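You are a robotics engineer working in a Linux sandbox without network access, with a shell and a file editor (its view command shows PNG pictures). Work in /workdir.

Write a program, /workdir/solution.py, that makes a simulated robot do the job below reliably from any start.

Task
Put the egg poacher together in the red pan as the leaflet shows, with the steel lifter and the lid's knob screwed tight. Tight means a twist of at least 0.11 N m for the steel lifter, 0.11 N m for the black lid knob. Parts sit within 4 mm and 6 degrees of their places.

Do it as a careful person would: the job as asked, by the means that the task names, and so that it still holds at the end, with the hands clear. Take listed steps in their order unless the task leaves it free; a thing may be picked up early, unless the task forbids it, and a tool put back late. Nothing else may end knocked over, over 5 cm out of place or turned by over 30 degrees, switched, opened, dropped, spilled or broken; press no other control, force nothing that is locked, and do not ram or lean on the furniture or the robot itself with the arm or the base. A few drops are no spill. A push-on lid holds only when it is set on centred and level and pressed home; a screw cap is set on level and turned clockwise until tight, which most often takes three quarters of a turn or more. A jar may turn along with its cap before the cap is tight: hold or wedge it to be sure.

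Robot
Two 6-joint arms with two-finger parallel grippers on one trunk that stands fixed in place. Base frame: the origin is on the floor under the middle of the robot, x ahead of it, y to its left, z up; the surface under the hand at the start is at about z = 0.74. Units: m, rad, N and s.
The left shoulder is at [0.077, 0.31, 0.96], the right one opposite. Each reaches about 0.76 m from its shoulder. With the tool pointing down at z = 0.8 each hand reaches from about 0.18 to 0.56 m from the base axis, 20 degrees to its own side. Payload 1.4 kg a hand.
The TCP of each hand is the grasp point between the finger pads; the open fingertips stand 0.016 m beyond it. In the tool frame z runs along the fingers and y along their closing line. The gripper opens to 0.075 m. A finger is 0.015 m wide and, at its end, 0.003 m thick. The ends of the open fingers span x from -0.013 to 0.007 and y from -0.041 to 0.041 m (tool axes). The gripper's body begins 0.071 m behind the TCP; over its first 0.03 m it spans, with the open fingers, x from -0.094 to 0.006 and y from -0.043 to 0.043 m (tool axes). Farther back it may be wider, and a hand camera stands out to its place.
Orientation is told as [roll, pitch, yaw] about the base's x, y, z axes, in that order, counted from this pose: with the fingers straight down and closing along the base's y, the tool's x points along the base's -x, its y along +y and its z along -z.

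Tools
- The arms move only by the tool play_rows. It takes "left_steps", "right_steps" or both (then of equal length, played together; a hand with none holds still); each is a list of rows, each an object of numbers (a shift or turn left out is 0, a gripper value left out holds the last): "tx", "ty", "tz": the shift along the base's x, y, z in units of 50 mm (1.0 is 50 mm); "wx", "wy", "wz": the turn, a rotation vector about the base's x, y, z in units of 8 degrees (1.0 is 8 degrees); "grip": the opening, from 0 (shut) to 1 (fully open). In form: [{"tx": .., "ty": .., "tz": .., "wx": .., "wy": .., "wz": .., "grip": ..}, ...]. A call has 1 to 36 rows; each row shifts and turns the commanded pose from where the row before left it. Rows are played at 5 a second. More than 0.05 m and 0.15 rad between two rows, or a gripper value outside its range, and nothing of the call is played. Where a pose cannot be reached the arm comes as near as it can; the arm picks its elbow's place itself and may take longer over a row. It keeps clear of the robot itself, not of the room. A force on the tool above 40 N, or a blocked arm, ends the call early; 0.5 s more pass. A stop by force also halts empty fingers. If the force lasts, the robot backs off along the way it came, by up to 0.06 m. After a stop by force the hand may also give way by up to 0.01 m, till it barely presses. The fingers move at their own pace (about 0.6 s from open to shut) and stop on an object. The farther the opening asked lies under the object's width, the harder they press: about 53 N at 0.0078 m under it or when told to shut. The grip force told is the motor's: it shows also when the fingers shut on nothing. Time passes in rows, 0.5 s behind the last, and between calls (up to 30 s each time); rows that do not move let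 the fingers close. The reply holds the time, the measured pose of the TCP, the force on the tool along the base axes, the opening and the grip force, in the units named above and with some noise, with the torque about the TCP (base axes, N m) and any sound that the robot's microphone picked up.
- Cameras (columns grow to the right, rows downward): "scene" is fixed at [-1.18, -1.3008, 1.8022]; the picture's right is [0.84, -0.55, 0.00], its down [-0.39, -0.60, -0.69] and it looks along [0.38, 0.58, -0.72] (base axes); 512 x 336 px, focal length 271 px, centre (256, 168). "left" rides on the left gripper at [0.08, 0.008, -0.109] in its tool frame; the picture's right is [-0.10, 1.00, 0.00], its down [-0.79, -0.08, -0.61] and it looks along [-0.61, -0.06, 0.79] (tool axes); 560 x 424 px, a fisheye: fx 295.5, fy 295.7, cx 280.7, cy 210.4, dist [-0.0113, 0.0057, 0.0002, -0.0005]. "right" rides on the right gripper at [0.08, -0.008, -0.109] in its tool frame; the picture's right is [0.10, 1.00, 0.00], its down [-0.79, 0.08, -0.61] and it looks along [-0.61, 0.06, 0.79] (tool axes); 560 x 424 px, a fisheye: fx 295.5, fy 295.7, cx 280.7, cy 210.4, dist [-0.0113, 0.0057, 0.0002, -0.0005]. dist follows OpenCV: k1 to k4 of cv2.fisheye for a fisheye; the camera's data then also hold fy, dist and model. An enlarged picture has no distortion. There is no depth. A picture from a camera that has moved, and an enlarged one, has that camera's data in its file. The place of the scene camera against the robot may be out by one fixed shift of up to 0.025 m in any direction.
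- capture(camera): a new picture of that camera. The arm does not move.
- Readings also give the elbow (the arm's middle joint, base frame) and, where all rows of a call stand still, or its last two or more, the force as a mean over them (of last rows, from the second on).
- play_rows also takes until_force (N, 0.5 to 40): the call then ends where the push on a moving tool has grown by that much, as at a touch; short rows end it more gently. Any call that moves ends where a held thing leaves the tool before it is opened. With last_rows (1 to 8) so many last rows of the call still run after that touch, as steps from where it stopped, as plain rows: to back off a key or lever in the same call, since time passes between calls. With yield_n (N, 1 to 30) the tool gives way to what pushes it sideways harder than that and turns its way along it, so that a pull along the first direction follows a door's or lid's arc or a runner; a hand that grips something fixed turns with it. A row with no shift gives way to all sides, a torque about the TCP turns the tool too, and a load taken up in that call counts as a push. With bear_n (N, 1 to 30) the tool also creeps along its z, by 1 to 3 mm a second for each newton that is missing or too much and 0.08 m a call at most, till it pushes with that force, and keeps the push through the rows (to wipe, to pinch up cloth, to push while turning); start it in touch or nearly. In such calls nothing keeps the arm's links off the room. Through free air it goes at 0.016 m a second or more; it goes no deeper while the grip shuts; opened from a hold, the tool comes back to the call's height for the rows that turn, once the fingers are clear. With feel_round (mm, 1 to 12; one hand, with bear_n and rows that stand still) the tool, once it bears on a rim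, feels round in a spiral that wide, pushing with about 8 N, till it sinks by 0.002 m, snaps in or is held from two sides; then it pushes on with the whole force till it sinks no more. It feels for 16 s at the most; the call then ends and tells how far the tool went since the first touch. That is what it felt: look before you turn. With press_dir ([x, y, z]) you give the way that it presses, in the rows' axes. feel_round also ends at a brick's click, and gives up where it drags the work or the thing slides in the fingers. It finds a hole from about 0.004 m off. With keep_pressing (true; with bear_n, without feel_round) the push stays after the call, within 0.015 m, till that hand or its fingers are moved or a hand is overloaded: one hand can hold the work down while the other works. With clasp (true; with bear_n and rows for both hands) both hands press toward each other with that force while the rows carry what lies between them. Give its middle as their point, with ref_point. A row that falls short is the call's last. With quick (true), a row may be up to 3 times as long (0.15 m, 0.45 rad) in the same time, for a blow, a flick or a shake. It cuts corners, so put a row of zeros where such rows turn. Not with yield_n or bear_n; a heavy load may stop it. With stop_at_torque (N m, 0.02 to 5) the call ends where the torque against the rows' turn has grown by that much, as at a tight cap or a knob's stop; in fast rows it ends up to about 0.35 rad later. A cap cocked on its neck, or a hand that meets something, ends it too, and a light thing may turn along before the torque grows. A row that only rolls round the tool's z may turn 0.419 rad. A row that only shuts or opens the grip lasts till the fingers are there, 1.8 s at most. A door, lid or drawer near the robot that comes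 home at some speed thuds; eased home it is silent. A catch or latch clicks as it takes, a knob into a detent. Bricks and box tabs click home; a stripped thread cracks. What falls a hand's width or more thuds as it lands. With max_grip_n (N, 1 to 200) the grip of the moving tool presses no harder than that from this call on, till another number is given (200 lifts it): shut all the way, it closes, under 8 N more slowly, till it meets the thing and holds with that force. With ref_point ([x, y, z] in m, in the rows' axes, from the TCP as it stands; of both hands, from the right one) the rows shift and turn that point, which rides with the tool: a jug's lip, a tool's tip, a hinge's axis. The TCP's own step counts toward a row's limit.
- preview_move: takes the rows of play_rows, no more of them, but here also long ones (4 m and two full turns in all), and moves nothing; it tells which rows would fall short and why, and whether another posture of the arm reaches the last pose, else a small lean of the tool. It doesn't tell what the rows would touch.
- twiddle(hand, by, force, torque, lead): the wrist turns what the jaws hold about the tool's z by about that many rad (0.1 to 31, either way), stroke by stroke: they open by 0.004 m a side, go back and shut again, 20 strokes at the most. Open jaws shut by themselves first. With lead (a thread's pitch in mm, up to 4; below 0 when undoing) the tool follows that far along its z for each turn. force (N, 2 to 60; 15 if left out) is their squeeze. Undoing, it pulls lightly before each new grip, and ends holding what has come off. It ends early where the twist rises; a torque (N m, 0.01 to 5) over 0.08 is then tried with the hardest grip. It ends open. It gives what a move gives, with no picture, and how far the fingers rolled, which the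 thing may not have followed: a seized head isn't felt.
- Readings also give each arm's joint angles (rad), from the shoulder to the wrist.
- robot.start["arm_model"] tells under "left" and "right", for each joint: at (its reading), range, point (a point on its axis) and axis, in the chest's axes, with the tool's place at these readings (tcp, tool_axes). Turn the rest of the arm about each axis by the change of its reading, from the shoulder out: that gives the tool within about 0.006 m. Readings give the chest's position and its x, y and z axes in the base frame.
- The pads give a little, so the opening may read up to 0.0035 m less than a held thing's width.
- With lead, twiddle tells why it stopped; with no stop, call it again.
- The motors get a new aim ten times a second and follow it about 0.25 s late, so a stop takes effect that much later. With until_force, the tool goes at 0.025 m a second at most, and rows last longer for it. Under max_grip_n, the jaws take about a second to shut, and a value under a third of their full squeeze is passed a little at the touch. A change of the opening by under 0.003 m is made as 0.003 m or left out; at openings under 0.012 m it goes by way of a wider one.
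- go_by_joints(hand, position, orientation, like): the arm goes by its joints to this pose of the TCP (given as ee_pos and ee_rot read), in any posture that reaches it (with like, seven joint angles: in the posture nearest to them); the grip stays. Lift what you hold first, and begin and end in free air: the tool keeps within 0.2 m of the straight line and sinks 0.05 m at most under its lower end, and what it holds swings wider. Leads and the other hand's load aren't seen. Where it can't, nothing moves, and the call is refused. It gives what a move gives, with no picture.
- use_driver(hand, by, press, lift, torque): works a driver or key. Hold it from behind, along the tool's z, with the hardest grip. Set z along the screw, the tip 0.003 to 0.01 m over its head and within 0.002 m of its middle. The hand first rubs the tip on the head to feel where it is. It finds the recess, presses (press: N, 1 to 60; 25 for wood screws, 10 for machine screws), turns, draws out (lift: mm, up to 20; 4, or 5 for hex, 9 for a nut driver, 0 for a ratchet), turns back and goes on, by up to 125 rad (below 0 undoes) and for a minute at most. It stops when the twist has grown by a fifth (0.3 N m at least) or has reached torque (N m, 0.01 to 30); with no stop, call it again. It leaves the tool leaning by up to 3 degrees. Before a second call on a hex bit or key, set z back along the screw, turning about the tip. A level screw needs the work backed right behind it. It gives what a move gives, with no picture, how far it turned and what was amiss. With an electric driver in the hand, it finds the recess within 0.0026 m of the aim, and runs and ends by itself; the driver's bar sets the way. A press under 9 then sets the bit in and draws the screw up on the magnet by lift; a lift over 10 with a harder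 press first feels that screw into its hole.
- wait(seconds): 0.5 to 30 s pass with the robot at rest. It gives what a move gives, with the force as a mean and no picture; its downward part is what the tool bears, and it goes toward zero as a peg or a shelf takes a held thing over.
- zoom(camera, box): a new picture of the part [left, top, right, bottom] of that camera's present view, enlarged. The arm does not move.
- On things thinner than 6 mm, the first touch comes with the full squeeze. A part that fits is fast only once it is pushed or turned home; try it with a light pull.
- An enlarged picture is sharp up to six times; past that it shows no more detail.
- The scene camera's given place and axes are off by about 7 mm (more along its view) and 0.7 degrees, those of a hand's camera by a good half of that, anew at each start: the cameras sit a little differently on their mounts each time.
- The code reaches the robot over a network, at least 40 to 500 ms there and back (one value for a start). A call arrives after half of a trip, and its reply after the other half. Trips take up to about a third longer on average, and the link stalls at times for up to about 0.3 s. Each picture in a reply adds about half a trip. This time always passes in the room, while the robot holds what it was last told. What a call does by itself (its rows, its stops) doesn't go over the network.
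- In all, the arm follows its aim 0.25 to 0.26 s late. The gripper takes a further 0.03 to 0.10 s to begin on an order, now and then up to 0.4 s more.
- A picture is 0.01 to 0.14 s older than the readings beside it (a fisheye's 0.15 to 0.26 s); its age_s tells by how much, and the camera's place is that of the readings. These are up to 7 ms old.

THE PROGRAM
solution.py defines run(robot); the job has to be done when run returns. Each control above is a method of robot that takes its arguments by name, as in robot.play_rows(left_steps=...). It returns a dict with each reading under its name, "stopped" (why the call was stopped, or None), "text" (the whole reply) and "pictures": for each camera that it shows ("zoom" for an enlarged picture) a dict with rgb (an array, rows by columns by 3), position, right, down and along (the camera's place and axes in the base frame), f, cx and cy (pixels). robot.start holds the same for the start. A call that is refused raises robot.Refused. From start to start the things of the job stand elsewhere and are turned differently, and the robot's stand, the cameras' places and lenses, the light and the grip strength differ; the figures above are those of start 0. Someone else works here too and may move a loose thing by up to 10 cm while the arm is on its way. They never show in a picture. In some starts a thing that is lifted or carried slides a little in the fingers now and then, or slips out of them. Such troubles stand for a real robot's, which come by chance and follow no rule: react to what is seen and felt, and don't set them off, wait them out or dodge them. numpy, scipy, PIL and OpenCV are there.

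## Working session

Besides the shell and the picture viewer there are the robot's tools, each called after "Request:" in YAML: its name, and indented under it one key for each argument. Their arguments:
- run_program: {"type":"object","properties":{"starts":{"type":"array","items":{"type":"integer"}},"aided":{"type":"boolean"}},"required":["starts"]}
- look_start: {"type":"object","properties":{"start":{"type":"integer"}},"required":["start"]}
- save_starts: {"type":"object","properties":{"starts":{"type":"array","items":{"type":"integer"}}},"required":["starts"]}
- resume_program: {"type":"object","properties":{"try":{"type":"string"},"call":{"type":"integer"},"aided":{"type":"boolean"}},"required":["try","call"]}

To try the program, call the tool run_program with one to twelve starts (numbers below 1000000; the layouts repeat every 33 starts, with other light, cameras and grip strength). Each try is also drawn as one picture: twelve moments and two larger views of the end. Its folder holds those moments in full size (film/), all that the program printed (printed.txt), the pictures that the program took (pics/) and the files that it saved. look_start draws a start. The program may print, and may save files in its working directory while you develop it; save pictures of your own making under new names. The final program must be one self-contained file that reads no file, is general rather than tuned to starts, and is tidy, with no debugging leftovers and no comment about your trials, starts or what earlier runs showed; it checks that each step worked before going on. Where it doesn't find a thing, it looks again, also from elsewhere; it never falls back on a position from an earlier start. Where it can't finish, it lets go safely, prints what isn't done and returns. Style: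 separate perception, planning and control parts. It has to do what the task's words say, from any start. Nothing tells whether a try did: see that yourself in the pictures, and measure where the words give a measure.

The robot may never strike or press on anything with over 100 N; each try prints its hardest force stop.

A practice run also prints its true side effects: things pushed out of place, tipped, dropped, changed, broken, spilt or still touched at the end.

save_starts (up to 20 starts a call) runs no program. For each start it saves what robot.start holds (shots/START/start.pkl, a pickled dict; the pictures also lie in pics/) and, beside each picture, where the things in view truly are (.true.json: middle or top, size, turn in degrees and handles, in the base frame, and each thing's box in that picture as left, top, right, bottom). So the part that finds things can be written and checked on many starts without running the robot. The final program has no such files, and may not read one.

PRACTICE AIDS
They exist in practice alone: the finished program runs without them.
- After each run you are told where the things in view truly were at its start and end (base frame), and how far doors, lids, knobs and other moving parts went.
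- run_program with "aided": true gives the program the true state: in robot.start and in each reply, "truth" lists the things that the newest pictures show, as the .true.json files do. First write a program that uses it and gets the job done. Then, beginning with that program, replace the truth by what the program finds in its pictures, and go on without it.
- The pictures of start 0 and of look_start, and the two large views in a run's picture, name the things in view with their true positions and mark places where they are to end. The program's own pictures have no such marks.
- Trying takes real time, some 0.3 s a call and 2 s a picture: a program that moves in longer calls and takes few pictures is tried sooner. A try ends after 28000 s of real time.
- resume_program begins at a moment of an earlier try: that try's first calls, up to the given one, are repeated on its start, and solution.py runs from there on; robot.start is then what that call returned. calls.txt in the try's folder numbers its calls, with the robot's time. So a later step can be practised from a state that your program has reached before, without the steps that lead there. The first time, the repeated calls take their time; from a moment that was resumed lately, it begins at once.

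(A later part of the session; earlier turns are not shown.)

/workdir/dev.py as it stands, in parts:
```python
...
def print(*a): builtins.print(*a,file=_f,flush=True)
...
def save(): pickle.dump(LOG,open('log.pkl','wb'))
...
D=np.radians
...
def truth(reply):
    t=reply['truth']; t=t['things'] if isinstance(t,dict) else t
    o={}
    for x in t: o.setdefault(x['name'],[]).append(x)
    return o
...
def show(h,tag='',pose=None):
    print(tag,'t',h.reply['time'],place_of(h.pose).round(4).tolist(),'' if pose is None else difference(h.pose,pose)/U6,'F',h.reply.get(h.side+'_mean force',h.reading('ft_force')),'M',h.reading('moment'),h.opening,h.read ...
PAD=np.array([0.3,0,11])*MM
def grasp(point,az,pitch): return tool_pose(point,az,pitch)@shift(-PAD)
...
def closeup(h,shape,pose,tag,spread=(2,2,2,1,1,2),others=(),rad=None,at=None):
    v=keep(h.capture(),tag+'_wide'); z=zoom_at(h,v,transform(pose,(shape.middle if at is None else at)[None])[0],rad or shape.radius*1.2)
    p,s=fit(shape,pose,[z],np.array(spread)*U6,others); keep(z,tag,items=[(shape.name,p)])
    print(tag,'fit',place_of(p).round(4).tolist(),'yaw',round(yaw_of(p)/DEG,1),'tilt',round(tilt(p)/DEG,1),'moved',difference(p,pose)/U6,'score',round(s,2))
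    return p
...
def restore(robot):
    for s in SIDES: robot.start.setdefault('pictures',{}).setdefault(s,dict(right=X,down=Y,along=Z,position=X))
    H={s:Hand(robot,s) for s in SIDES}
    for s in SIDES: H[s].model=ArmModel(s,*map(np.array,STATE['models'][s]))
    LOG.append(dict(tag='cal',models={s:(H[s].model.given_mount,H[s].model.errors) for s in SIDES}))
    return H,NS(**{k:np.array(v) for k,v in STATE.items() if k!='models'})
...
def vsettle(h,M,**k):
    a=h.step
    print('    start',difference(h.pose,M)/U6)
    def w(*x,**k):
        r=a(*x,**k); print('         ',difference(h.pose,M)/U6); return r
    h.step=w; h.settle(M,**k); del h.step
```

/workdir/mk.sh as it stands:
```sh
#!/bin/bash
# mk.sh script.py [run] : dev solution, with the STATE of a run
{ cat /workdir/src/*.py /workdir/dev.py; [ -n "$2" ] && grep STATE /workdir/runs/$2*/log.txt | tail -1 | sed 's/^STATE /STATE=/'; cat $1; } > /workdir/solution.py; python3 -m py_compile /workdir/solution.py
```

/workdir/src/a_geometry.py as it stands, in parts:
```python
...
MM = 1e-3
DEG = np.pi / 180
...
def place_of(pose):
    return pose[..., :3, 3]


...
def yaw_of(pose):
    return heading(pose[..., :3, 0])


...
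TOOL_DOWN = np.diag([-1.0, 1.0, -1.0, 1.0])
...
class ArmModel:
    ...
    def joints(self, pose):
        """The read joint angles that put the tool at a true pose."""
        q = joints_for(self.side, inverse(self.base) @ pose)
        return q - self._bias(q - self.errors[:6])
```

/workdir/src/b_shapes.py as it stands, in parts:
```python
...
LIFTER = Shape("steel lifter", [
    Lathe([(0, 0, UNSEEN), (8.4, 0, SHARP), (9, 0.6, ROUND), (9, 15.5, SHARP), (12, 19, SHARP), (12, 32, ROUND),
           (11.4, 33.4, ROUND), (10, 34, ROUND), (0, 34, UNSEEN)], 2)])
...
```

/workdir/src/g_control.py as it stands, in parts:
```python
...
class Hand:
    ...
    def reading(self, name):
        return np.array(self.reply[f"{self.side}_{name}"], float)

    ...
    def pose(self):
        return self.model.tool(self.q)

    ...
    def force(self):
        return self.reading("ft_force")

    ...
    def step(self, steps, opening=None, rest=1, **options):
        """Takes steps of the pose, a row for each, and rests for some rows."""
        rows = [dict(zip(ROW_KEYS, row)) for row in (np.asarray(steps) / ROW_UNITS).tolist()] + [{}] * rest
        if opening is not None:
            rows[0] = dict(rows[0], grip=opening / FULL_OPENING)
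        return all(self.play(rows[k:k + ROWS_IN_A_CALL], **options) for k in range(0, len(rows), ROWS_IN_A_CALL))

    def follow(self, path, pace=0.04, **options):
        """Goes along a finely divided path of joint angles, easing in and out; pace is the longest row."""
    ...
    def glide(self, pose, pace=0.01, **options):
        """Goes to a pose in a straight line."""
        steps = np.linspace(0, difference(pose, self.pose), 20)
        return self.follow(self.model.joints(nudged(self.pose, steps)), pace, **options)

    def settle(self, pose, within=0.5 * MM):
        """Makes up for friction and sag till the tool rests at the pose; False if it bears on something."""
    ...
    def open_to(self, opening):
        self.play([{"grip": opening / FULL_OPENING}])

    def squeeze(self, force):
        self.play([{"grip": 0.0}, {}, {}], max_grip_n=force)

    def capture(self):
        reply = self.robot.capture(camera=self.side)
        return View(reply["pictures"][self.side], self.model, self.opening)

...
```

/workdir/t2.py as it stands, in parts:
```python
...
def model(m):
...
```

```bash
cd /workdir; cat dev.py; cat e/e5.py; cat lib.py; cat sh.py
```

```text
import pickle,builtins,time
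np.set_printoptions(precision=2,suppress=True,linewidth=170)
_f=open("log.txt","w")
def print(*a): builtins.print(*a,file=_f,flush=True)
LOG=[]
def save(): pickle.dump(LOG,open('log.pkl','wb'))
def keep(view,tag='',**k):
    LOG.append(dict(tag=tag,pic=view.picture,side=view.side,opening=view.opening,pose=view.pose,**k)); return view
D=np.radians
U6=np.repeat([MM,DEG],3)
def truth(reply):
    t=reply['truth']; t=t['things'] if isinstance(t,dict) else t
    o={}
    for x in t: o.setdefault(x['name'],[]).append(x)
    return o
SURVEY=[(.36,.5,.98,20,10),(.55,.42,.92,15,30),(.52,.1,.92,-25,25),(.36,.1,.98,-100,10),(.36,.1,.98,-30,10),(.36,.1,.98,40,10),(.35,.2,.92,70,25),(.35,.2,.92,70,-20),(.35,.2,.9,0,30),(.25,.28,1.0,0,-5)]
def mirror(side,x,y,z,yaw,pitch):
    s=1 if side=='left' else -1
    return tool_pose((x,s*y,z),s*yaw*DEG,pitch*DEG)
def park(h): h.travel(mirror(h.side,.28,.42,1.0,0,10))
def survey(H):
    V=[]
    for s in ('right','left'):
        for p in SURVEY:
            H[s].travel(mirror(s,*p),rest=2); V.append(H[s].capture())
        park(H[s])
    m,fit=calibrate(V,{s:H[s].model for s in SIDES})
    for s in SIDES: H[s].model=m[s]
    LOG.append(dict(tag='cal',models={s:(m[s].given_mount,m[s].errors) for s in SIDES}))
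    for v in V: keep(v,'survey')
    print('fit',fit*1000)
    return V
def look_pose(P,dist,yaw,pitch,ang=12):
    T=tool_pose((0,0,0),yaw,pitch)
    local=np.array([0.08,0,-0.109])+dist*np.array([-np.sin(ang*DEG),0,np.cos(ang*DEG)])
    return shift(np.array(P)-T[:3,:3]@local)@T
def zoom_at(h,v,P,rad):
    uv=v.project(np.array(P,float));r=max(47,rad/length(np.array(P)-v.eye)*v.f*1.1)
    return h.zoom([max(0,uv[0]-r),max(0,uv[1]-r),min(560,uv[0]+r),min(424,uv[1]+r)])
def show(h,tag='',pose=None):
    print(tag,'t',h.reply['time'],place_of(h.pose).round(4).tolist(),'' if pose is None else difference(h.pose,pose)/U6,'F',h.reply.get(h.side+'_mean force',h.reading('ft_force')),'M',h.reading('moment'),h.opening,h.reading('grip_force'),h.reply['stopped'])
PAD=np.array([0.3,0,11])*MM
def grasp(point,az,pitch): return tool_pose(point,az,pitch)@shift(-PAD)
def tip(p): return (5*np.cos(p)+7.4*abs(np.sin(p)))*MM
GAUGE=spin(Z,-0.85*DEG)
def closeup(h,shape,pose,tag,spread=(2,2,2,1,1,2),others=(),rad=None,at=None):
    v=keep(h.capture(),tag+'_wide'); z=zoom_at(h,v,transform(pose,(shape.middle if at is None else at)[None])[0],rad or shape.radius*1.2)
    p,s=fit(shape,pose,[z],np.array(spread)*U6,others); keep(z,tag,items=[(shape.name,p)])
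    print(tag,'fit',place_of(p).round(4).tolist(),'yaw',round(yaw_of(p)/DEG,1),'tilt',round(tilt(p)/DEG,1),'moved',difference(p,pose)/U6,'score',round(s,2))
    return p
def up(M,d): return shift((0,0,d))@M
from types import SimpleNamespace as NS
def restore(robot):
    for s in SIDES: robot.start.setdefault('pictures',{}).setdefault(s,dict(right=X,down=Y,along=Z,position=X))
    H={s:Hand(robot,s) for s in SIDES}
    for s in SIDES: H[s].model=ArmModel(s,*map(np.array,STATE['models'][s]))
    LOG.append(dict(tag='cal',models={s:(H[s].model.given_mount,H[s].model.errors) for s in SIDES}))
    return H,NS(**{k:np.array(v) for k,v in STATE.items() if k!='models'})
def store(H,**k):
    print('STATE',dict(**{a:b.round(6).tolist() for a,b in k.items()},models={s:(H[s].model.given_mount.round(6).tolist(),H[s].model.errors.round(6).tolist()) for s in SIDES})); save()
def level(p): return shift(place_of(p))@spin(Z,yaw_of(p))
def vsettle(h,M,**k):
    a=h.step
    print('    start',difference(h.pose,M)/U6)
    def w(*x,**k):
        r=a(*x,**k); print('         ',difference(h.pose,M)/U6); return r
    h.step=w; h.settle(M,**k); del h.step
def run(robot):
    H,S=restore(robot); h=H['left']
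    lif=shift((0.4385,0.2854,0.762))@spin(Z,102*DEG)@spin(Y,90*DEG)
    h.glide(up(h.pose,0.02),pace=0.03)
    h.travel(look_pose((0.436,0.30,0.762),0.2,0,D(20)),opening=0.045); lif=closeup(h,LIFTER,lif,'lifter',(4,4,1,2,2,4))
    lif=shift(place_of(lif))@spin(Z,heading(axis_of(lif)))@spin(Y,tilt(lif))
    g=grasp((0,0,0.025),np.pi,D(-45)); print(axis_of(lif@g),h.model.joints(lif@g))
    T=lif@g
    h.travel(up(T,0.09)); h.travel(up(T,0.035)); lif=closeup(h,LIFTER,lif,'lifter'); lif=shift(place_of(lif))@spin(Z,heading(axis_of(lif)))@spin(Y,tilt(lif)); T=lif@g
    h.glide(up(T,0.003)); vsettle(h,T); h.squeeze(40); show(h,'squeezed',T); held=inverse(h.pose)@lif
    h.glide(up(T,0.06),pace=0.02); held=inverse(h.pose)@closeup(h,LIFTER,h.pose@held,'held')
    h.travel(up(T,0.1))
    spot=shift((0.35,0.39,0.75))@spin(Z,-np.pi/2); T=spot@inverse(held); print(h.model.joints(T))
    h.travel(up(T,0.08)); h.travel(up(T,0.02)); held=inverse(h.pose)@closeup(h,LIFTER,h.pose@held,'held'); T=spot@inverse(held)
    vsettle(h,up(T,0.006)); h.glide(up(T,-0.002),pace=0.003,rest=3); show(h,'placed',T)
    h.open_to(0.045); h.glide(up(T,0.07)); lif=closeup(h,LIFTER,spot,'standing')
    T=level(lif)@grasp((0,0,0.025),-yaw_of(lif)-D(20),D(15))
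    h.travel(up(T,0.07)); h.travel(up(T,0.02)); lif=closeup(h,LIFTER,lif,'standing'); T=level(lif)@grasp((0,0,0.025),-yaw_of(lif)-D(20),D(15))
    h.glide(up(T,0.003)); vsettle(h,T); h.squeeze(30); show(h,'squeezed',T); held=inverse(h.pose)@lif
    h.glide(up(T,0.085),pace=0.02); held=inverse(h.pose)@closeup(h,LIFTER,h.pose@held,'held')
    plate=S.plate
    def over(d): return shift(place_of(plate)+[0,0,0.016+d])@spin(Z,yaw_of(lif))@inverse(held)
    h.travel(over(0.04)); plate=closeup(h,PLATE,plate,'plate',others=[NS(shape=PAN,pose=S.pan),NS(shape=LIFTER,pose=h.pose@held)],rad=0.09)
    h.glide(over(0.006)); plate=closeup(h,PLATE,plate,'plate',others=[NS(shape=PAN,pose=S.pan),NS(shape=LIFTER,pose=h.pose@held)],rad=0.07)
    held=inverse(h.pose)@closeup(h,LIFTER,h.pose@held,'held',rad=0.03,at=np.zeros(3))
    vsettle(h,over(0.004),within=0.3*MM)
    store(H,pan=S.pan,plate=plate,held=held)
import glob,pickle,time,sys
exec(compile(''.join(open(f).read() for f in sorted(glob.glob('/workdir/src/*.py'))),'src','exec'))
np.set_printoptions(precision=2,suppress=True,linewidth=170)
_R=np.eye(4);_R[:3,:3]=Rotation.from_matrix(np.array([[0,1,0],[-0.7907,0,-0.6122],[-0.6122,0,0.7907]]).T).as_matrix()
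MOUNT={h:shift((0.0801,s*0.0078,-0.1093))@spin(Z,s*np.radians(5.6))@_R for h,s in (('left',1),('right',-1))}
U6=np.repeat([MM,DEG],3)
def draw(view,items,size=None,crop=None):
    im=np.uint8(np.clip(255*(view.rgb/255)**0.75,0,255))[...,::-1].copy()
    k=2 if crop is None else 4
    im=cv2.resize(im,None,fx=k,fy=k,interpolation=cv2.INTER_CUBIC)
    for shape,pose in items:
        p,t=shape.outline(pose,view.eye); ok=view.sees(p)
        for (u,v),o in zip(view.project(p),ok): cv2.circle(im,(int(((u+.5)*k-.5)*8),int(((v+.5)*k-.5)*8)),20,(255,0,255) if o else (255,128,0),-1,cv2.LINE_AA,3)
    if crop is not None:
        u,v=view.project(np.array(crop[0]))*k; r=crop[1]/length(np.array(crop[0])-view.eye)*view.f*k
        im=cv2.warpAffine(im,np.array([[1,0,r-u],[0,1,r-v]]),(int(2*r),int(2*r)))
    im=im[::-1,::-1]
    if size:
        s=size/max(im.shape[:2]); im=cv2.resize(im,None,fx=s,fy=s,interpolation=cv2.INTER_AREA)
        im=cv2.copyMakeBorder(im,0,size-im.shape[0],0,size-im.shape[1],0)
    return np.ascontiguousarray(im)
def sheet(ims,cols,name='v/a.png'):
    ims=list(ims)
    while len(ims)%cols: ims.append(ims[0]*0)
    cv2.imwrite(name,np.vstack([np.hstack(ims[i:i+cols]) for i in range(0,len(ims),cols)]))
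def label(im,t): cv2.putText(im,t,(3,16),0,.55,(0,255,255),1,cv2.LINE_AA); return im
from lib import *
import re
d=sorted(glob.glob('runs/*'))[-1] if sys.argv[1]=='-' else glob.glob('runs/%s*'%sys.argv[1])[0]
L=pickle.load(open(d+'/log.pkl','rb'))
cal=[e for e in L if e['tag']=='cal'][0]
models={s:ArmModel(s,*cal['models'][s]) for s in SIDES}
SH={s.name:s for s in (PAN,PLATE,LIFTER,CUP,LID,KNOB,BOARD)}
def view(i):
    e=L[i];v=View(e['pic'],models[e['side']],e['opening']);v.place(models[e['side']],e['pose']);return v
if __name__=='__main__':
    a=sys.argv[2]
    if re.fullmatch(r'[\d,:]+',a): idx=[i for t in a.split(',') for i in (range(*map(int,t.split(':'))) if ':' in t else [int(t)]) if i<len(L) and 'pic' in L[i]]
    else: idx=[i for i,e in enumerate(L) if 'pic' in e and re.fullmatch(a,e['tag'])]
    n=len(idx);cols=int(sys.argv[3]) if len(sys.argv)>3 else (3 if n<=6 else 4 if n<=12 else 6); size=min(560,1600//cols)
    sheet([label(draw(view(i),[(SH[k],p) for k,p in L[i].get('items',[])],size),'%d %s'%(i,L[i]['tag'])) for i in idx],cols); print(idx)
```

```bash
cd /workdir; ls runs/014_start0; cat runs/014_start0/log.txt | cut -c1-220 | tail -30; tail -5 runs/014_start0/calls.txt | cut -c1-400; python3 sh.py 014 'held|plate|standing' 4
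```

```text
calls.txt
film
film.png
log.pkl
log.txt
pics
printed.txt
solution.py
held fit [0.4359, 0.2763, 0.818] yaw -93.0 tilt 91.0 moved [-0.09 -7.38 -0.27  0.75  0.15  0.9 ] score 0.61
[ 0.73  0.94  1.63  1.14  0.58 -0.72]
held fit [0.3478, 0.3916, 0.7749] yaw -90.2 tilt 2.0 moved [-1.69 -0.02  3.96  1.26  0.92  0.02] score 0.77
    start [-1.51  0.51 19.14  1.7   1.13 -0.21]
          [-1.45 -1.05 -0.92  0.22  0.7   0.11]
          [ 1.07  0.26 -1.23 -0.05 -0.52 -0.11]
          [ 0.78  0.57 -1.14 -0.05 -0.59 -0.14]
          [-0.97 -1.11 -1.44 -0.28 -0.13  0.05]
          [-0.46 -0.31  0.05 -0.28 -0.06  0.08]
          [-0.46 -0.21  0.05 -0.28 -0.06  0.08]
          [ 1.07  0.58  0.57 -0.05 -0.24  0.  ]
          [ 0.56  0.29  0.56 -0.17 -0.17  0.03]
placed t 172.6 [0.3501, 0.3984, 0.7868] [-0.29  0.56  1.27  0.12  0.07  0.08] F [-0.18, -0.26, -0.21] M [ 0.02 -0.02 -0.05] 0.0224 36.7 None
standing fit [0.3502, 0.3913, 0.7479] yaw -90.0 tilt 0.8 moved [ 0.21  1.33 -2.12  0.41 -0.69  0.01] score 0.59
standing fit [0.3507, 0.391, 0.7497] yaw -90.0 tilt 0.0 moved [ 0.45 -0.37  1.85 -0.37  0.66 -0.  ] score 0.73
    start [-0.98 -0.2   2.1   0.06  0.27  0.04]
          [-0.46  0.07 -0.29  0.08  0.32  0.09]
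squeezed t 187.6 [0.3483, 0.3921, 0.7852] [ 0.02  0.25 -0.2  -0.    0.11  0.32] F [0.06, 0.04, 0.17] M [-0.01  0.01  0.03] 0.0224 31.1 None
held fit [0.348, 0.3905, 0.8307] yaw -90.4 tilt 0.8 moved [ 0.05  0.19  0.39  0.03  0.17 -0.  ] score 0.82
plate fit [0.4813, 0.0825, 0.7802] yaw -1.0 tilt 0.6 moved [-0.62 -0.75  0.04 -0.04 -0.18  0.03] score 0.75
plate fit [0.4813, 0.0821, 0.7804] yaw -1.1 tilt 0.5 moved [ 0.04 -0.48  0.24  0.11  0.1  -0.05] score 0.66
held fit [0.4828, 0.0818, 0.8032] yaw -90.1 tilt 0.1 moved [ 0.41 -0.2  -0.19  0.05 -0.02 -0.  ] score 0.83
    start [ 1.47 -0.31  2.73  0.09  0.04 -0.1 ]
          [ 0.01  0.54 -0.88  0.14  0.2  -0.1 ]
          [ 0.01  0.44 -0.88  0.14  0.2  -0.1 ]
          [-1.   -0.74 -0.79  0.18  0.31 -0.1 ]
          [ 0.09 -0.57  0.42  0.14  0.2  -0.1 ]
          [ 0.08 -0.67  0.42  0.14  0.2  -0.1 ]
          [ 0.09 -0.07  0.32  0.19  0.18  0.03]
STATE {'pan': [[0.99982, 0.01761, 0.00732, 0.48205], [-0.01766, 0.99982, 0.00673, 0.08356], [-0.0072, -0.00686, 0.99995, 0.74002], [0.0, 0.0, 0.0, 1.0]], 'plate': [[0.999783, 0.018776, -0.008808, 0.481348], [-0.018765, 0
143 198.1 s play_rows
144 199.1 s play_rows
145 200.1 s play_rows
146 201.1 s play_rows
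147 202.1 s play_rows
[6, 8, 10, 12, 14, 16, 18, 20]
```

View /workdir/v/a.png

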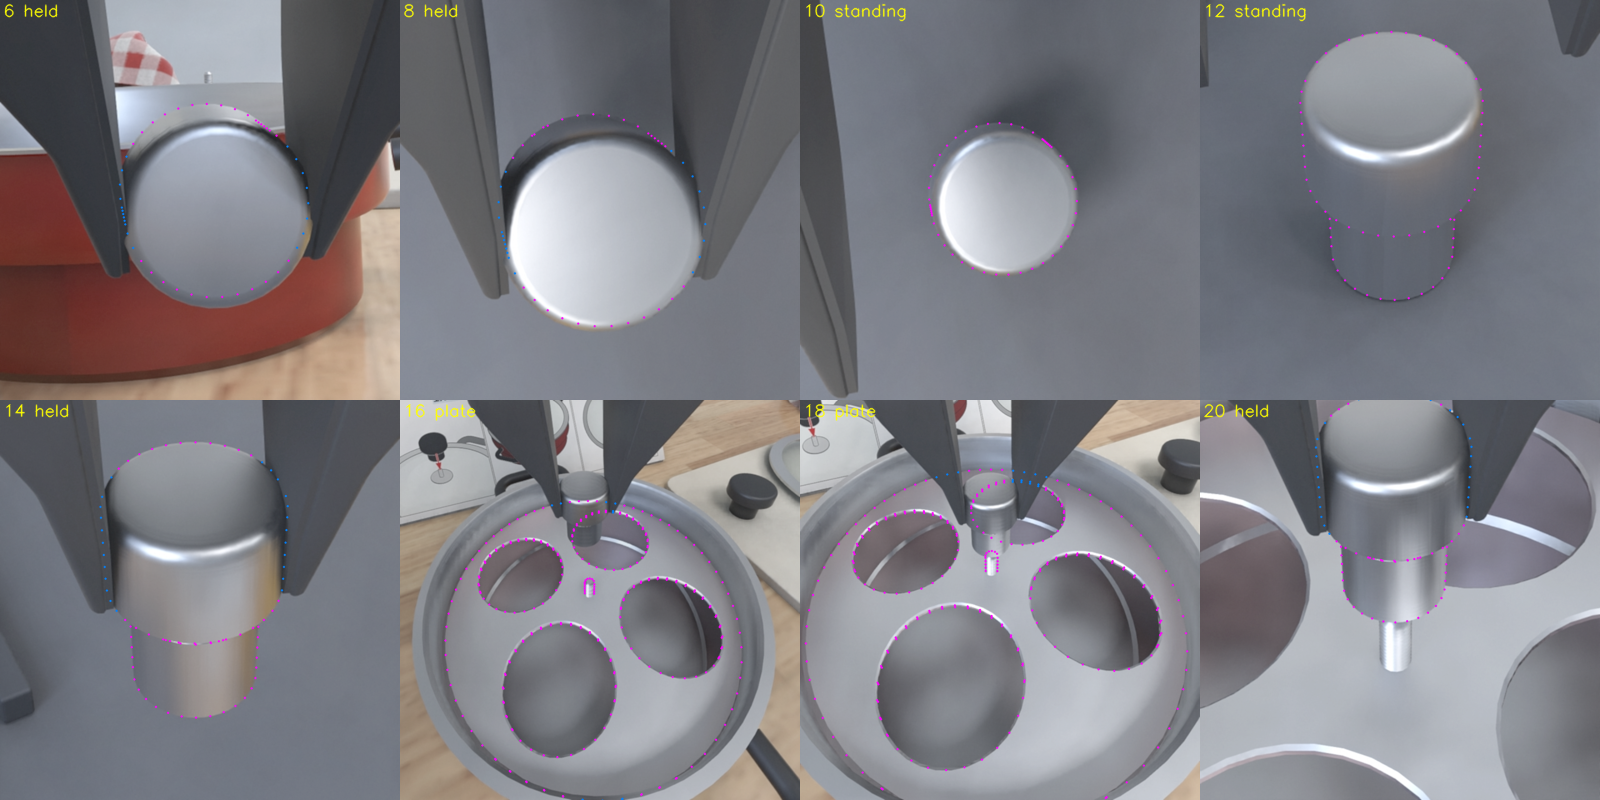

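```bash
cd /workdir; cat > e/e6.py <<'EOF'
def run(robot):
    H,S=restore(robot); h=H['left']
    plate=S.plate; held=S.held
    def rel(tag):
        l=h.pose@held
        print(tag,'t',h.reply['time'],'rel',((place_of(l)-place_of(plate))/MM).round(1),'yaw',round(yaw_of(l)/DEG,1),'F',h.force,'M',h.reading('moment'),h.opening,h.reply['stopped'])
    rel('start')
    for k in range(8):
        h.step([[0,0,-0.002,0,0,0]],rest=2); rel('down')
        if h.force[2]>6: break
    print(h.reply['text'])
    closeup(h,LIFTER,h.pose@held,'held',rad=0.03,at=np.zeros(3))
    print(h.reply.keys())
    print(truth(robot.capture(camera='left')))
    c=place_of(h.pose@held)
    for k in range(10):
        ref=(place_of(h.pose@held)+[0,0,.025]-place_of(h.pose)).tolist()
        h.step([[0,0,0,0,0,-5*DEG]]*2,rest=2,ref_point=ref); rel('turn')
    closeup(h,LIFTER,h.pose@held,'held',rad=0.03,at=np.zeros(3))
    print(truth(robot.capture(camera='left')))
    print(h.reply['text'])
    save()
EOF
./mk.sh e/e6.py 014
```

```text
(no output)
```

Request:
resume_program:
  try: "runs/014_start0"
  call: 147
  aided: true

```text
start 0: the program ran to its end; ended at 226 s after 24 calls; force stops 0; side effects: poach lifter is still touched; picture: runs/015_start0/film.png
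truly, at the start (base frame, m): red poacher pan middle [0.484, 0.09, 0.774], turned -90.0 degrees; cup plate middle [0.485, 0.445, 0.767], turned -88.0 degrees; poaching cup middle [0.33, 0.277, 0.773], turned 139.0 degrees; poaching cup middle [0.282, 0.173, 0.763], turned 163.0 degrees; poaching cup middle [0.267, -0.24, 0.767], turned 77.0 degrees; poaching cup middle [0.26, -0.07, 0.763], turned 46.0 degrees; glass lid middle [0.485, -0.251, 0.773], turned -90.0 degrees; steel lifter middle [0.433, 0.306, 0.762], turned 102.0 degrees; black lid knob middle [0.514, -0.095, 0.767], turned 46.0 degrees; cream draining board middle [0.439, -0.205, 0.745], turned -90.0 degrees; grey draining board middle [0.44, 0.395, 0.749], turned -88.0 degrees
truly, at the end (base frame, m): red poacher pan middle [0.484, 0.09, 0.774], turned -90.0 degrees; cup plate middle [0.485, 0.089, 0.789], turned -91.0 degrees; poaching cup middle [0.33, 0.277, 0.773], turned 139.0 degrees; poaching cup middle [0.282, 0.173, 0.763], turned 163.0 degrees; poaching cup middle [0.267, -0.24, 0.767], turned 77.0 degrees; poaching cup middle [0.26, -0.07, 0.763], turned 46.0 degrees; glass lid middle [0.485, -0.251, 0.773], turned -90.0 degrees; steel lifter middle [0.485, 0.089, 0.806], turned -18.0 degrees; black lid knob middle [0.514, -0.095, 0.767], turned 46.0 degrees; leaflet middle [0.739, 0.111, 0.873], turned -95.0 degrees; cream draining board middle [0.439, -0.205, 0.745], turned -90.0 degrees; grey draining board middle [0.44, 0.395, 0.749], turned -88.0 degrees; napkin middle [0.627, -0.47, 0.763], its own corners [[0.633, -0.485, 0.741], [0.69, -0.551, 0.745], [0.702, -0.479, 0.771], [0.507, -0.383, 0.743]], 23% lying open
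```

```bash
cd /workdir; cat $(ls -d runs/* | tail -1)/log.txt | cut -c1-1500
```

```text
start t 202.1 rel [ 0.1  0.9 19.7] yaw -90.1 F [-1.5  1.1  0.3] M [-0.03 -0.02  0.01] 0.0227 None
down t 203.3 rel [ 0.4  0.7 19.8] yaw -90.1 F [ 0.6  0.5 -0.2] M [-0.05  0.04 -0.06] 0.0227 None
down t 204.5 rel [ 0.4  0.7 17.8] yaw -90.1 F [ 0.  -0.6 -0.1] M [-0.01 -0.02 -0.04] 0.0227 None
down t 205.7 rel [ 0.8  0.6 16.5] yaw -90.2 F [-0.5  0.4 -0.1] M [0.   0.05 0.02] 0.0227 None
down t 206.8 rel [ 0.5  0.5 15.2] yaw -90.2 F [ 0.1  0.  -1.3] M [-0.01  0.   -0.02] 0.0227 None
down t 208.0 rel [ 0.7  0.7 12.8] yaw -90.0 F [-0.3  0.3 -0.5] M [-0.02  0.03  0.03] 0.0227 None
down t 209.2 rel [ 0.6  0.4 11.4] yaw -90.2 F [-1.4 -0.8  0.2] M [-0.01  0.04  0.01] 0.0227 None
down t 210.4 rel [0.6 0.3 9.7] yaw -90.2 F [0.5 0.3 0.4] M [-0.04  0.02  0.01] 0.0227 None
down t 211.6 rel [0.8 0.5 9.1] yaw -90.2 F [0.1 0.  0.7] M [-0.09  0.09 -0.03] 0.0227 None
time: 211.6
left_ee_pos: [0.4806, 0.0892, 0.8239]
left_ee_rot: [-0.026, -0.253, -0.304]
left_ft_force: [0.1, 0.0, 0.7]
left_mean force: [-0.2, 0.33, 1.09]
left_moment: [-0.09, 0.09, -0.03]
left_grip_width: 0.0227
left_grip_force: 31.4
left_joint angles: [0.456, 0.81, 0.0, 1.3, 0.777, 1.583, 0.148]
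left_elbow: [0.25, 0.2072, 1.1422]
right_ee_pos: [0.2797, -0.4208, 0.9996]
right_ee_rot: [-0.007, -0.173, -0.004]
right_ft_force: [-0.6, 0.5, 0.0]
right_mean force: [-0.17, -0.06, -0.44]
right_moment: [0.02, -0.02, 0.01]
right_grip_width: 0.0751
right_grip_force: 0.1
right_joint angles: [-0.471, -0.073, 0.0, 1.803, 1.255, 1.501, -0.461]
right_elbow: [0.0598, -0.3002, 1.2231]
left joints allow a turn about the tool's z of: [2.269, -1.92]
chest position: [-0.0, 0.0001, 0.9601]
chest axes: [[1.0, 0.0, 0.0], [0.0, 1.0, 0.0], [0.0, 0.0, 1.0]]
held fit [0.4823, 0.0826, 0.7892] yaw -90.2 tilt 0.4 moved [ 0.13  0.01 -0.34  0.11  0.    0.  ] score 0.82
dict_keys(['stopped', 'text', 'time', 'left_ee_pos', 'left_ee_rot', 'left_ft_force', 'left_mean force', 'left_moment', 'left_grip_width', 'left_grip_force', 'left_joint angles', 'left_elbow', 'right_ee_pos', 'right_ee_rot', 'right_ft_force', 'right_mean force', 'right_moment', 'right_grip_width', 'right_grip_force', 'right_joint angles', 'right_elbow', "left joints allow a turn about the tool's z of", 'chest position', 'chest axes', 'truth', 'pictures'])
{'red poacher pan': [{'name': 'red poacher pan', 'centre': [0.484, 0.09, 0.774], 'size': [0.192, 0.26, 0.068], 'yaw': -90.0, 'tilt': 0, 'foot_top_z': [0.74, 0.808]}], 'cup plate': [{'name': 'cup plate', 'centre': [0.484, 0.089, 0.789], 'size': [0.177, 0.177, 0.016], 'yaw': -90.0, 'tilt': 0, 'foot_top_z': [0.78, 0.797]}], 'poaching cup': [{'name': 'poaching cup', 'centre': [0.33, 0.277, 0.773], 'size': [0.065, 0.065, 0.046], 'yaw': 139.0, 'tilt': 0, 'foot_top_z': [0.75, 0.796]}, {'name': 'poaching cup', 'centre': [0.282, 0.173, 0.763], 'size': [0.065, 0.065, 0.046], 'yaw': 163.0, 'tilt': 0, 'foot_top_z': [0.74, 0.786]}, {'name': 'poaching cup', 'centre': [0.267, -0.24, 0.767], 'size':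 [0.065, 0.065, 0.046], 'yaw': 77.0, 'tilt': 17, 'foot_top_z': [0.734, 0.801]}, {'name': 'poaching cup', 'centre': [0.26, -0.07, 0.763], 'size': [0.065, 0.065, 0.046], 'yaw': 46.0, 'tilt': 0, 'foot_top_z': [0.74, 0.786]}], 'glass lid': [{'name': 'glass lid', 'centre': [0.485, -0.251, 0.773], 'size': [0.194, 0.194, 0.046], 'yaw': -90.0, 'tilt': 0, 'foot_top_z': [0.75, 0.796]}], 'steel lifter': [{'name': 'steel lifter', 'centre': [0.484, 0.089, 0.806], 'size': [0.024, 0.024, 0.034], 'yaw': 82.0, 'tilt': 0, 'foot_top_z': [0.789, 0.823]}], 'black lid knob': [{'name': 'black lid knob', 'centre': [0.514, -0.095, 0.767], 'size': [0.04, 0.04, 0.034], 'yaw': 46.0, 'tilt': 0, 'foot_top_z': [0.75, 0.784]}], 'leaflet': [{'name': 'leaflet', 'centre': [0.739, 0.111, 0.873], 'size': [0.42, 0.193, 0.265], 'yaw': 
turn t 213.5 rel [0.8 0.  8.8] yaw -99.3 F [0.4 0.9 1.9] M [-0.15  0.13  0.02] 0.0227 None
turn t 214.9 rel [ 1.2 -0.2  8.6] yaw -109.7 F [0.3 0.1 0.7] M [-0.14  0.12  0.03] 0.0227 None
turn t 216.3 rel [ 1.3 -0.1  8.6] yaw -119.7 F [0.6 0.1 1.3] M [-0.16  0.08  0.01] 0.0227 None
turn t 217.7 rel [ 1.  -0.5  8.5] yaw -129.3 F [-0.6  0.5  0.1] M [-0.14  0.01  0.01] 0.0227 None
turn t 219.1 rel [1.7 0.5 8.7] yaw -139.9 F [-0.7 -0.3  0.9] M [-0.1   0.03  0.05] 0.0227 None
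turn t 220.4 rel [1.7 0.2 8.5] yaw -150.0 F [-0.1  0.2  0.3] M [-0.12  0.02  0.03] 0.0227 None
turn t 221.8 rel [2.  0.2 8.6] yaw -159.8 F [-0.2  0.1 -0.4] M [-0.13  0.02 -0.01] 0.0224 None
turn t 223.2 rel [ 2.  -0.   8.5] yaw -169.9 F [-1.5  0.2  0.8] M [-0.09 -0.04 -0.01] 0.0224 None
turn t 224.6 rel [2.4 0.1 9.1] yaw -179.7 F [-1.   0.9 -0.2] M [-0.13 -0.04  0.04] 0.0224 None
turn t 226.0 rel [2.9 0.3 9. ] yaw 170.0 F [-1.1  0.5  1.3] M [-0.17 -0.1   0.02] 0.0224 None
held fit [0.4832, 0.08, 0.7878] yaw 170.0 tilt 1.1 moved [-1.07 -2.35 -1.68 -0.63  0.36  0.01] score 0.69
{'red poacher pan': [{'name': 'red poacher pan', 'centre': [0.484, 0.09, 0.774], 'size': [0.192, 0.26, 0.068], 'yaw': -90.0, 'tilt': 0, 'foot_top_z': [0.74, 0.808]}], 'cup plate': [{'name': 'cup plate', 'centre': [0.485, 0.089, 0.789], 'size': [0.177, 0.177, 0.016], 'yaw': -91.0, 'tilt': 1, 'foot_top_z': [0.78, 0.798]}], 'poaching cup': [{'name': 'poaching cup', 'centre': [0.33, 0.277, 0.773], 'size': [0.065, 0.065, 0.046], 'yaw': 139.0, 'tilt': 0, 'foot_top_z': [0.75, 0.796]}, {'name': 'poaching cup', 'centre': [0.282, 0.173, 0.763], 'size': [0.065, 0.065, 0.046], 'yaw': 163.0, 'tilt': 0, 'foot_top_z': [0.74, 0.786]}, {'name': 'poaching cup', 'centre': [0.267, -0.24, 0.767], 'size': [0.065, 0.065, 0.046], 'yaw': 77.0, 'tilt': 17, 'foot_top_z': [0.734, 0.801]}, {'name': 'poaching cup', 'centre': [0.26, -0.07, 0.763], 'size': [0.065, 0.065, 0.046], 'yaw': 46.0, 'tilt': 0, 'foot_top_z': [0.74, 0.786]}], 'glass lid': [{'name': 'glass lid', 'centre': [0.485, -0.251, 0.773], 'size': [0.194, 0.194, 0.046], 'yaw': -90.0, 'tilt': 0, 'foot_top_z': [0.75, 0.796]}], 'steel lifter': [{'name': 'steel lifter', 'centre': [0.485, 0.089, 0.806], 'size': [0.024, 0.024, 0.034], 'yaw': -18.0, 'tilt': 1, 'foot_top_z': [0.789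, 0.823]}], 'black lid knob': [{'name': 'black lid knob', 'centre': [0.514, -0.095, 0.767], 'size': [0.04, 0.04, 0.034], 'yaw': 46.0, 'tilt': 0, 'foot_top_z': [0.75, 0.784]}], 'leaflet': [{'name': 'leaflet', 'centre': [0.739, 0.111, 0.873], 'size': [0.42, 0.193, 0.265], 'yaw':
time: 226.0
left_ee_pos: [0.4853, 0.0913, 0.824]
left_ee_rot: [-0.023, -0.257, -2.042]
left_ft_force: [-1.1, 0.5, 1.3]
left_mean force: [-0.64, 0.46, 1.62]
left_moment: [-0.17, -0.1, 0.02]
left_grip_width: 0.0224
left_grip_force: 30.7
left_joint angles: [0.457, 0.93, 0.0, 1.072, 1.168, 1.314, -1.592]
left_elbow: [0.2681, 0.1979, 1.1181]
right_ee_pos: [0.2797, -0.4208, 0.9996]
right_ee_rot: [-0.007, -0.173, -0.004]
right_ft_force: [-0.8, -0.5, 0.4]
right_mean force: [0.31, 0.04, -0.21]
right_moment: [0.0, -0.01, -0.01]
right_grip_width: 0.0751
right_grip_force: 0.0
right_joint angles: [-0.471, -0.073, 0.0, 1.803, 1.255, 1.501, -0.461]
right_elbow: [0.0598, -0.3002, 1.2231]
left joints allow a turn about the tool's z of: [0.349, -3.665]
chest position: [-0.0, 0.0001, 0.9601]
chest axes: [[1.0, 0.0, 0.0], [0.0, 1.0, 0.0], [0.0, 0.0, 1.0]]
```

```bash
cd /workdir; head -3 runs/015_start0/calls.txt; tail -26 runs/015_start0/calls.txt; cat > e/e7.py <<'EOF'
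def tr(robot,names=('steel lifter','cup plate')):
    t=truth(robot.capture(camera='left'))
    for n in names: print('   ',n,[{k:v for k,v in x.items() if k not in('name','size')} for x in t.get(n,[])])
def run(robot):
    H,S=restore(robot); h=H['left']
    plate=S.plate; held=S.held
    def rel(tag):
        l=h.pose@held
        print(tag,'t',h.reply['time'],'rel',((place_of(l)-place_of(plate))/MM).round(1),'yaw',round(yaw_of(l)/DEG,1),'F',h.force,'M',h.reading('moment'),h.opening,h.reply['stopped'])
    h.step([[0,0,-0.002,0,0,0]]*8,rest=2); rel('down')
    h.open_to(0.04); tr(robot)
    T=grasp(place_of(plate)+[0,0,0.009+0.025],D(-20),D(2))
    h.glide(T); vsettle(h,T); show(h,'ready',T)
    for k in range(8):
        h.reply=robot.twiddle(hand='left',by=6.28,force=15,torque=0.13,lead=1.0)
        print([l for l in h.reply['text'].split('\n') if not l.startswith(('right','chest','left_'))])
        show(h,'tw',T); tr(robot)
        if 'tight' in h.reply['text'] or h.reply['stopped']: break
    save()
EOF
./mk.sh e/e7.py 014
```

```text
1 3.4 s play_rows
2 3.5 s capture
3 6.1 s play_rows
146 201.1 s play_rows
147 202.1 s play_rows
148 203.3 s play_rows
149 204.5 s play_rows
150 205.7 s play_rows
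151 206.8 s play_rows
152 208.0 s play_rows
153 209.2 s play_rows
154 210.4 s play_rows
155 211.6 s play_rows
156 211.7 s capture
157 211.8 s zoom
158 212.1 s capture
159 213.5 s play_rows
160 214.9 s play_rows
161 216.3 s play_rows
162 217.7 s play_rows
163 219.1 s play_rows
164 220.4 s play_rows
165 221.8 s play_rows
166 223.2 s play_rows
167 224.6 s play_rows
168 226.0 s play_rows
169 226.1 s capture
170 226.2 s zoom
171 226.4 s capture
```

Request:
resume_program:
  try: "runs/014_start0"
  call: 147
  aided: true

```text
start 0: the program ran to its end; ended at 630 s after 22 calls; force stops 0; side effects: none; picture: runs/016_start0/film.png
truly, at the start (base frame, m): red poacher pan middle [0.484, 0.09, 0.774], turned -90.0 degrees; cup plate middle [0.485, 0.445, 0.767], turned -88.0 degrees; poaching cup middle [0.33, 0.277, 0.773], turned 139.0 degrees; poaching cup middle [0.282, 0.173, 0.763], turned 163.0 degrees; poaching cup middle [0.267, -0.24, 0.767], turned 77.0 degrees; poaching cup middle [0.26, -0.07, 0.763], turned 46.0 degrees; glass lid middle [0.485, -0.251, 0.773], turned -90.0 degrees; steel lifter middle [0.433, 0.306, 0.762], turned 102.0 degrees; black lid knob middle [0.514, -0.095, 0.767], turned 46.0 degrees; cream draining board middle [0.439, -0.205, 0.745], turned -90.0 degrees; grey draining board middle [0.44, 0.395, 0.749], turned -88.0 degrees
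truly, at the end (base frame, m): red poacher pan middle [0.486, 0.09, 0.774], turned -89.0 degrees; cup plate middle [0.487, 0.091, 0.788], turned 146.0 degrees; poaching cup middle [0.33, 0.277, 0.773], turned 139.0 degrees; poaching cup middle [0.282, 0.173, 0.763], turned 163.0 degrees; poaching cup middle [0.267, -0.24, 0.767], turned 77.0 degrees; poaching cup middle [0.26, -0.07, 0.763], turned 46.0 degrees; glass lid middle [0.485, -0.251, 0.773], turned -90.0 degrees; steel lifter middle [0.487, 0.091, 0.799], turned -28.0 degrees; black lid knob middle [0.514, -0.095, 0.767], turned 46.0 degrees; leaflet middle [0.739, 0.111, 0.873], turned -95.0 degrees; cream draining board middle [0.439, -0.205, 0.745], turned -90.0 degrees; grey draining board middle [0.44, 0.395, 0.749], turned -88.0 degrees; napkin middle [0.627, -0.47, 0.763], its own corners [[0.633, -0.485, 0.741], [0.69, -0.551, 0.745], [0.702, -0.479, 0.771], [0.507, -0.383, 0.743]], 23% lying open
```

```bash
cd /workdir; cat $(ls -d runs/* | tail -1)/log.txt | cut -c1-700
```

```text
down t 204.7 rel [0.8 0.7 8.8] yaw -90.0 F [-0.9  0.9 -0.3] M [-0.13  0.04  0.03] 0.0227 None
    steel lifter [{'centre': [0.484, 0.089, 0.805], 'yaw': 82.0, 'tilt': 0, 'foot_top_z': [0.788, 0.822]}]
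    cup plate [{'centre': [0.484, 0.089, 0.788], 'yaw': -90.0, 'tilt': 0, 'foot_top_z': [0.78, 0.796]}]
    start [-0.05 -0.41 -1.55  0.19 -0.39  0.07]
          [-0.55 -0.51 -0.36  0.24 -0.23  0.08]
          [-0.24 -0.12 -0.36  0.22 -0.28  0.08]
ready t 209.8 [0.481, 0.082, 0.8251] [-0.24 -0.12 -0.36  0.22 -0.28  0.08] F [-0.2  0.1  0.2] M [ 0.02 -0.03 -0.02] 0.0397 0.2 None
['time: 239.4', 'fingers rolled: 6.283', 'strokes: 4']
tw t 239.4 [0.4872, 0.0831, 0.82] [ 5.92  0.96 -5.4   0.33  0.67  1.56] F [0.61, -0.21, -0.23] M [0.   0.01 0.01] 0.0359 0.1 None
    steel lifter [{'centre': [0.485, 0.09, 0.804], 'yaw': 84.0, 'tilt': 0, 'foot_top_z': [0.787, 0.821]}]
    cup plate [{'centre': [0.485, 0.09, 0.788], 'yaw': -150.0, 'tilt': 0, 'foot_top_z': [0.78, 0.796]}]
['time: 278.9', 'fingers rolled: 6.283', 'strokes: 4']
tw t 278.9 [0.4857, 0.0829, 0.8151] [  4.4    0.84 -10.31  -0.15   0.53   1.95] F [0.93, -0.52, -0.02] M [-0.01  0.03  0.01] 0.0559 0.1 None
    steel lifter [{'centre': [0.486, 0.09, 0.803], 'yaw': 85.0, 'tilt': 0, 'foot_top_z': [0.786, 0.82]}]
    cup plate [{'centre': [0.486, 0.09, 0.788], 'yaw': 152.0, 'tilt': 0, 'foot_top_z': [0.78, 0.796]}]
['time: 317.2', 'fingers rolled: 6.283', 'strokes: 4']
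tw t 317.2 [0.4865, 0.0844, 0.8027] [  5.21   2.32 -22.74  -1.15   0.47   2.95] F [-0.82, 0.24, -0.1] M [-0.05 -0.02  0.  ] 0.0564 0.1 None
    steel lifter [{'centre': [0.486, 0.091, 0.803], 'yaw': 86.0, 'tilt': 0, 'foot_top_z': [0.786, 0.82]}]
    cup plate [{'centre': [0.486, 0.091, 0.788], 'yaw': 72.0, 'tilt': 0, 'foot_top_z': [0.78, 0.796]}]
['time: 370.8', 'fingers rolled: 6.283', 'strokes: 4']
tw t 370.8 [0.4876, 0.0829, 0.7999] [  6.38   0.78 -25.57  -0.86   0.22  -1.68] F [0.63, -0.15, 0.66] M [ 0.03  0.01 -0.01] 0.0748 0.3 None
    steel lifter [{'centre': [0.487, 0.091, 0.802], 'yaw': 129.0, 'tilt': 0, 'foot_top_z': [0.785, 0.819]}]
    cup plate [{'centre': [0.487, 0.091, 0.788], 'yaw': 63.0, 'tilt': 0, 'foot_top_z': [0.78, 0.796]}]
['time: 440.7', 'fingers rolled: 3.386', 'strokes: 4']
tw t 440.7 [0.4841, 0.0858, 0.802] [  2.82   3.66 -23.44   2.53  -1.43 -99.09] F [0.19, 0.14, 0.13] M [-0.04  0.   -0.01] 0.0751 0.1 None
    steel lifter [{'centre': [0.485, 0.092, 0.801], 'yaw': -62.0, 'tilt': 0, 'foot_top_z': [0.784, 0.818]}]
    cup plate [{'centre': [0.485, 0.092, 0.788], 'yaw': 33.0, 'tilt': 0, 'foot_top_z': [0.78, 0.796]}]
['time: 503.3', 'fingers rolled: 6.283', 'strokes: 3']
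tw t 503.3 [0.485, 0.0805, 0.8014] [  3.72  -1.63 -24.     1.89  -1.91 -97.53] F [-0.1, 0.02, -0.02] M [0.02 0.02 0.  ] 0.0748 0.0 None
    steel lifter [{'centre': [0.485, 0.089, 0.801], 'yaw': -57.0, 'tilt': 0, 'foot_top_z': [0.784, 0.818]}]
    cup plate [{'centre': [0.485, 0.089, 0.788], 'yaw': -77.0, 'tilt': 0, 'foot_top_z': [0.78, 0.796]}]
['time: 560.5', 'fingers rolled: 6.283', 'strokes: 3']
tw t 560.5 [0.4916, 0.081, 0.8029] [ 10.32  -1.13 -22.59   1.77  -1.93 -93.75] F [-0.14, 0.05, 0.0] M [0.   0.02 0.  ] 0.0751 0.0 None
    steel lifter [{'centre': [0.486, 0.091, 0.8], 'yaw': -52.0, 'tilt': 0, 'foot_top_z': [0.783, 0.817]}]
    cup plate [{'centre': [0.486, 0.091, 0.788], 'yaw': -94.0, 'tilt': 0, 'foot_top_z': [0.78, 0.796]}]
['time: 630.0', 'fingers rolled: 5.55', 'strokes: 4']
tw t 630.0 [0.487, 0.0845, 0.8] [  5.76   2.38 -25.45  -0.01  -0.94 -52.77] F [0.91, -0.5, 0.22] M [-0.03  0.04 -0.01] 0.0748 0.2 None
    steel lifter [{'centre': [0.487, 0.091, 0.799], 'yaw': -28.0, 'tilt': 0, 'foot_top_z': [0.782, 0.816]}]
    cup plate [{'centre': [0.487, 0.091, 0.788], 'yaw': 146.0, 'tilt': 0, 'foot_top_z': [0.78, 0.796]}]
```

```bash
cd /workdir; cat >> dev.py <<'EOF'
def tr(robot,names=('steel lifter','cup plate'),cam='left'):
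    t=truth(robot.capture(camera=cam))
    print('      TRUE',[(n[:9],x['centre'],x['yaw'],x['tilt']) for n in names for x in t.get(n,[])])
def extra(h): return [l for l in h.reply['text'].split('\n') if not l.startswith(('right','chest','left','time'))]
EOF
cat > e/e8.py <<'EOF'
def run(robot):
    H,S=restore(robot); h=H['left']
    plate=S.plate; held=S.held
    h.step([[0,0,-0.002,0,0,0]]*8,rest=2)
    z=0.0088; P=D(15); a0=D(-25)
    def T(az): return grasp(place_of(plate)+[0,0,z+0.025],a0+az,P)
    for k in range(26):
        if k:
            h.open_to(0.036)
            path=np.array([T(a) for a in np.linspace(yaw_of(h.pose@TOOL_DOWN)-a0,D(60),20)])
            h.follow(np.r_[[h.q],h.model.joints(path)[1:]]); h.settle(T(D(60)),within=0.7*MM); h.squeeze(30); show(h,'grip',T(D(60)))
        n=18 if k else 9
        ref=(h.pose[:3,:3]@PAD).tolist()
        h.step([[0,0,0,0,0,0]]*3+[[0,0,0,0,0,-120/18*DEG]]*n,rest=2,ref_point=ref,bear_n=8,press_dir=[0,0,-1],stop_at_torque=0.2)
        show(h,'  end',T(D(-60))); print('     ',extra(h))
        stopped=h.reply['stopped']
        z-=0.00033
        if k%3==0 or stopped: tr(robot)
        if stopped: break
    save()
EOF
./mk.sh e/e8.py 014
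```

```text
(no output)
```

Request:
resume_program:
  try: "runs/014_start0"
  call: 147
  aided: true

```text
start 0: the program ran to its end; ended at 512 s after 152 calls; force stops 0; side effects: poach lifter is still touched; picture: runs/017_start0/film.png
truly, at the start (base frame, m): red poacher pan middle [0.484, 0.09, 0.774], turned -90.0 degrees; cup plate middle [0.485, 0.445, 0.767], turned -88.0 degrees; poaching cup middle [0.33, 0.277, 0.773], turned 139.0 degrees; poaching cup middle [0.282, 0.173, 0.763], turned 163.0 degrees; poaching cup middle [0.267, -0.24, 0.767], turned 77.0 degrees; poaching cup middle [0.26, -0.07, 0.763], turned 46.0 degrees; glass lid middle [0.485, -0.251, 0.773], turned -90.0 degrees; steel lifter middle [0.433, 0.306, 0.762], turned 102.0 degrees; black lid knob middle [0.514, -0.095, 0.767], turned 46.0 degrees; cream draining board middle [0.439, -0.205, 0.745], turned -90.0 degrees; grey draining board middle [0.44, 0.395, 0.749], turned -88.0 degrees
truly, at the end (base frame, m): red poacher pan middle [0.485, 0.089, 0.774], turned -90.0 degrees; cup plate middle [0.485, 0.089, 0.788], turned -101.0 degrees; poaching cup middle [0.33, 0.277, 0.773], turned 139.0 degrees; poaching cup middle [0.282, 0.173, 0.763], turned 163.0 degrees; poaching cup middle [0.267, -0.24, 0.767], turned 77.0 degrees; poaching cup middle [0.26, -0.07, 0.763], turned 46.0 degrees; glass lid middle [0.485, -0.251, 0.773], turned -90.0 degrees; steel lifter middle [0.485, 0.089, 0.799], turned 71.0 degrees; black lid knob middle [0.514, -0.095, 0.767], turned 46.0 degrees; leaflet middle [0.739, 0.111, 0.873], turned -95.0 degrees; cream draining board middle [0.439, -0.205, 0.745], turned -90.0 degrees; grey draining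 board middle [0.44, 0.395, 0.749], turned -88.0 degrees; napkin middle [0.627, -0.47, 0.763], its own corners [[0.633, -0.485, 0.741], [0.69, -0.551, 0.745], [0.702, -0.479, 0.771], [0.507, -0.383, 0.743]], 23% lying open
```

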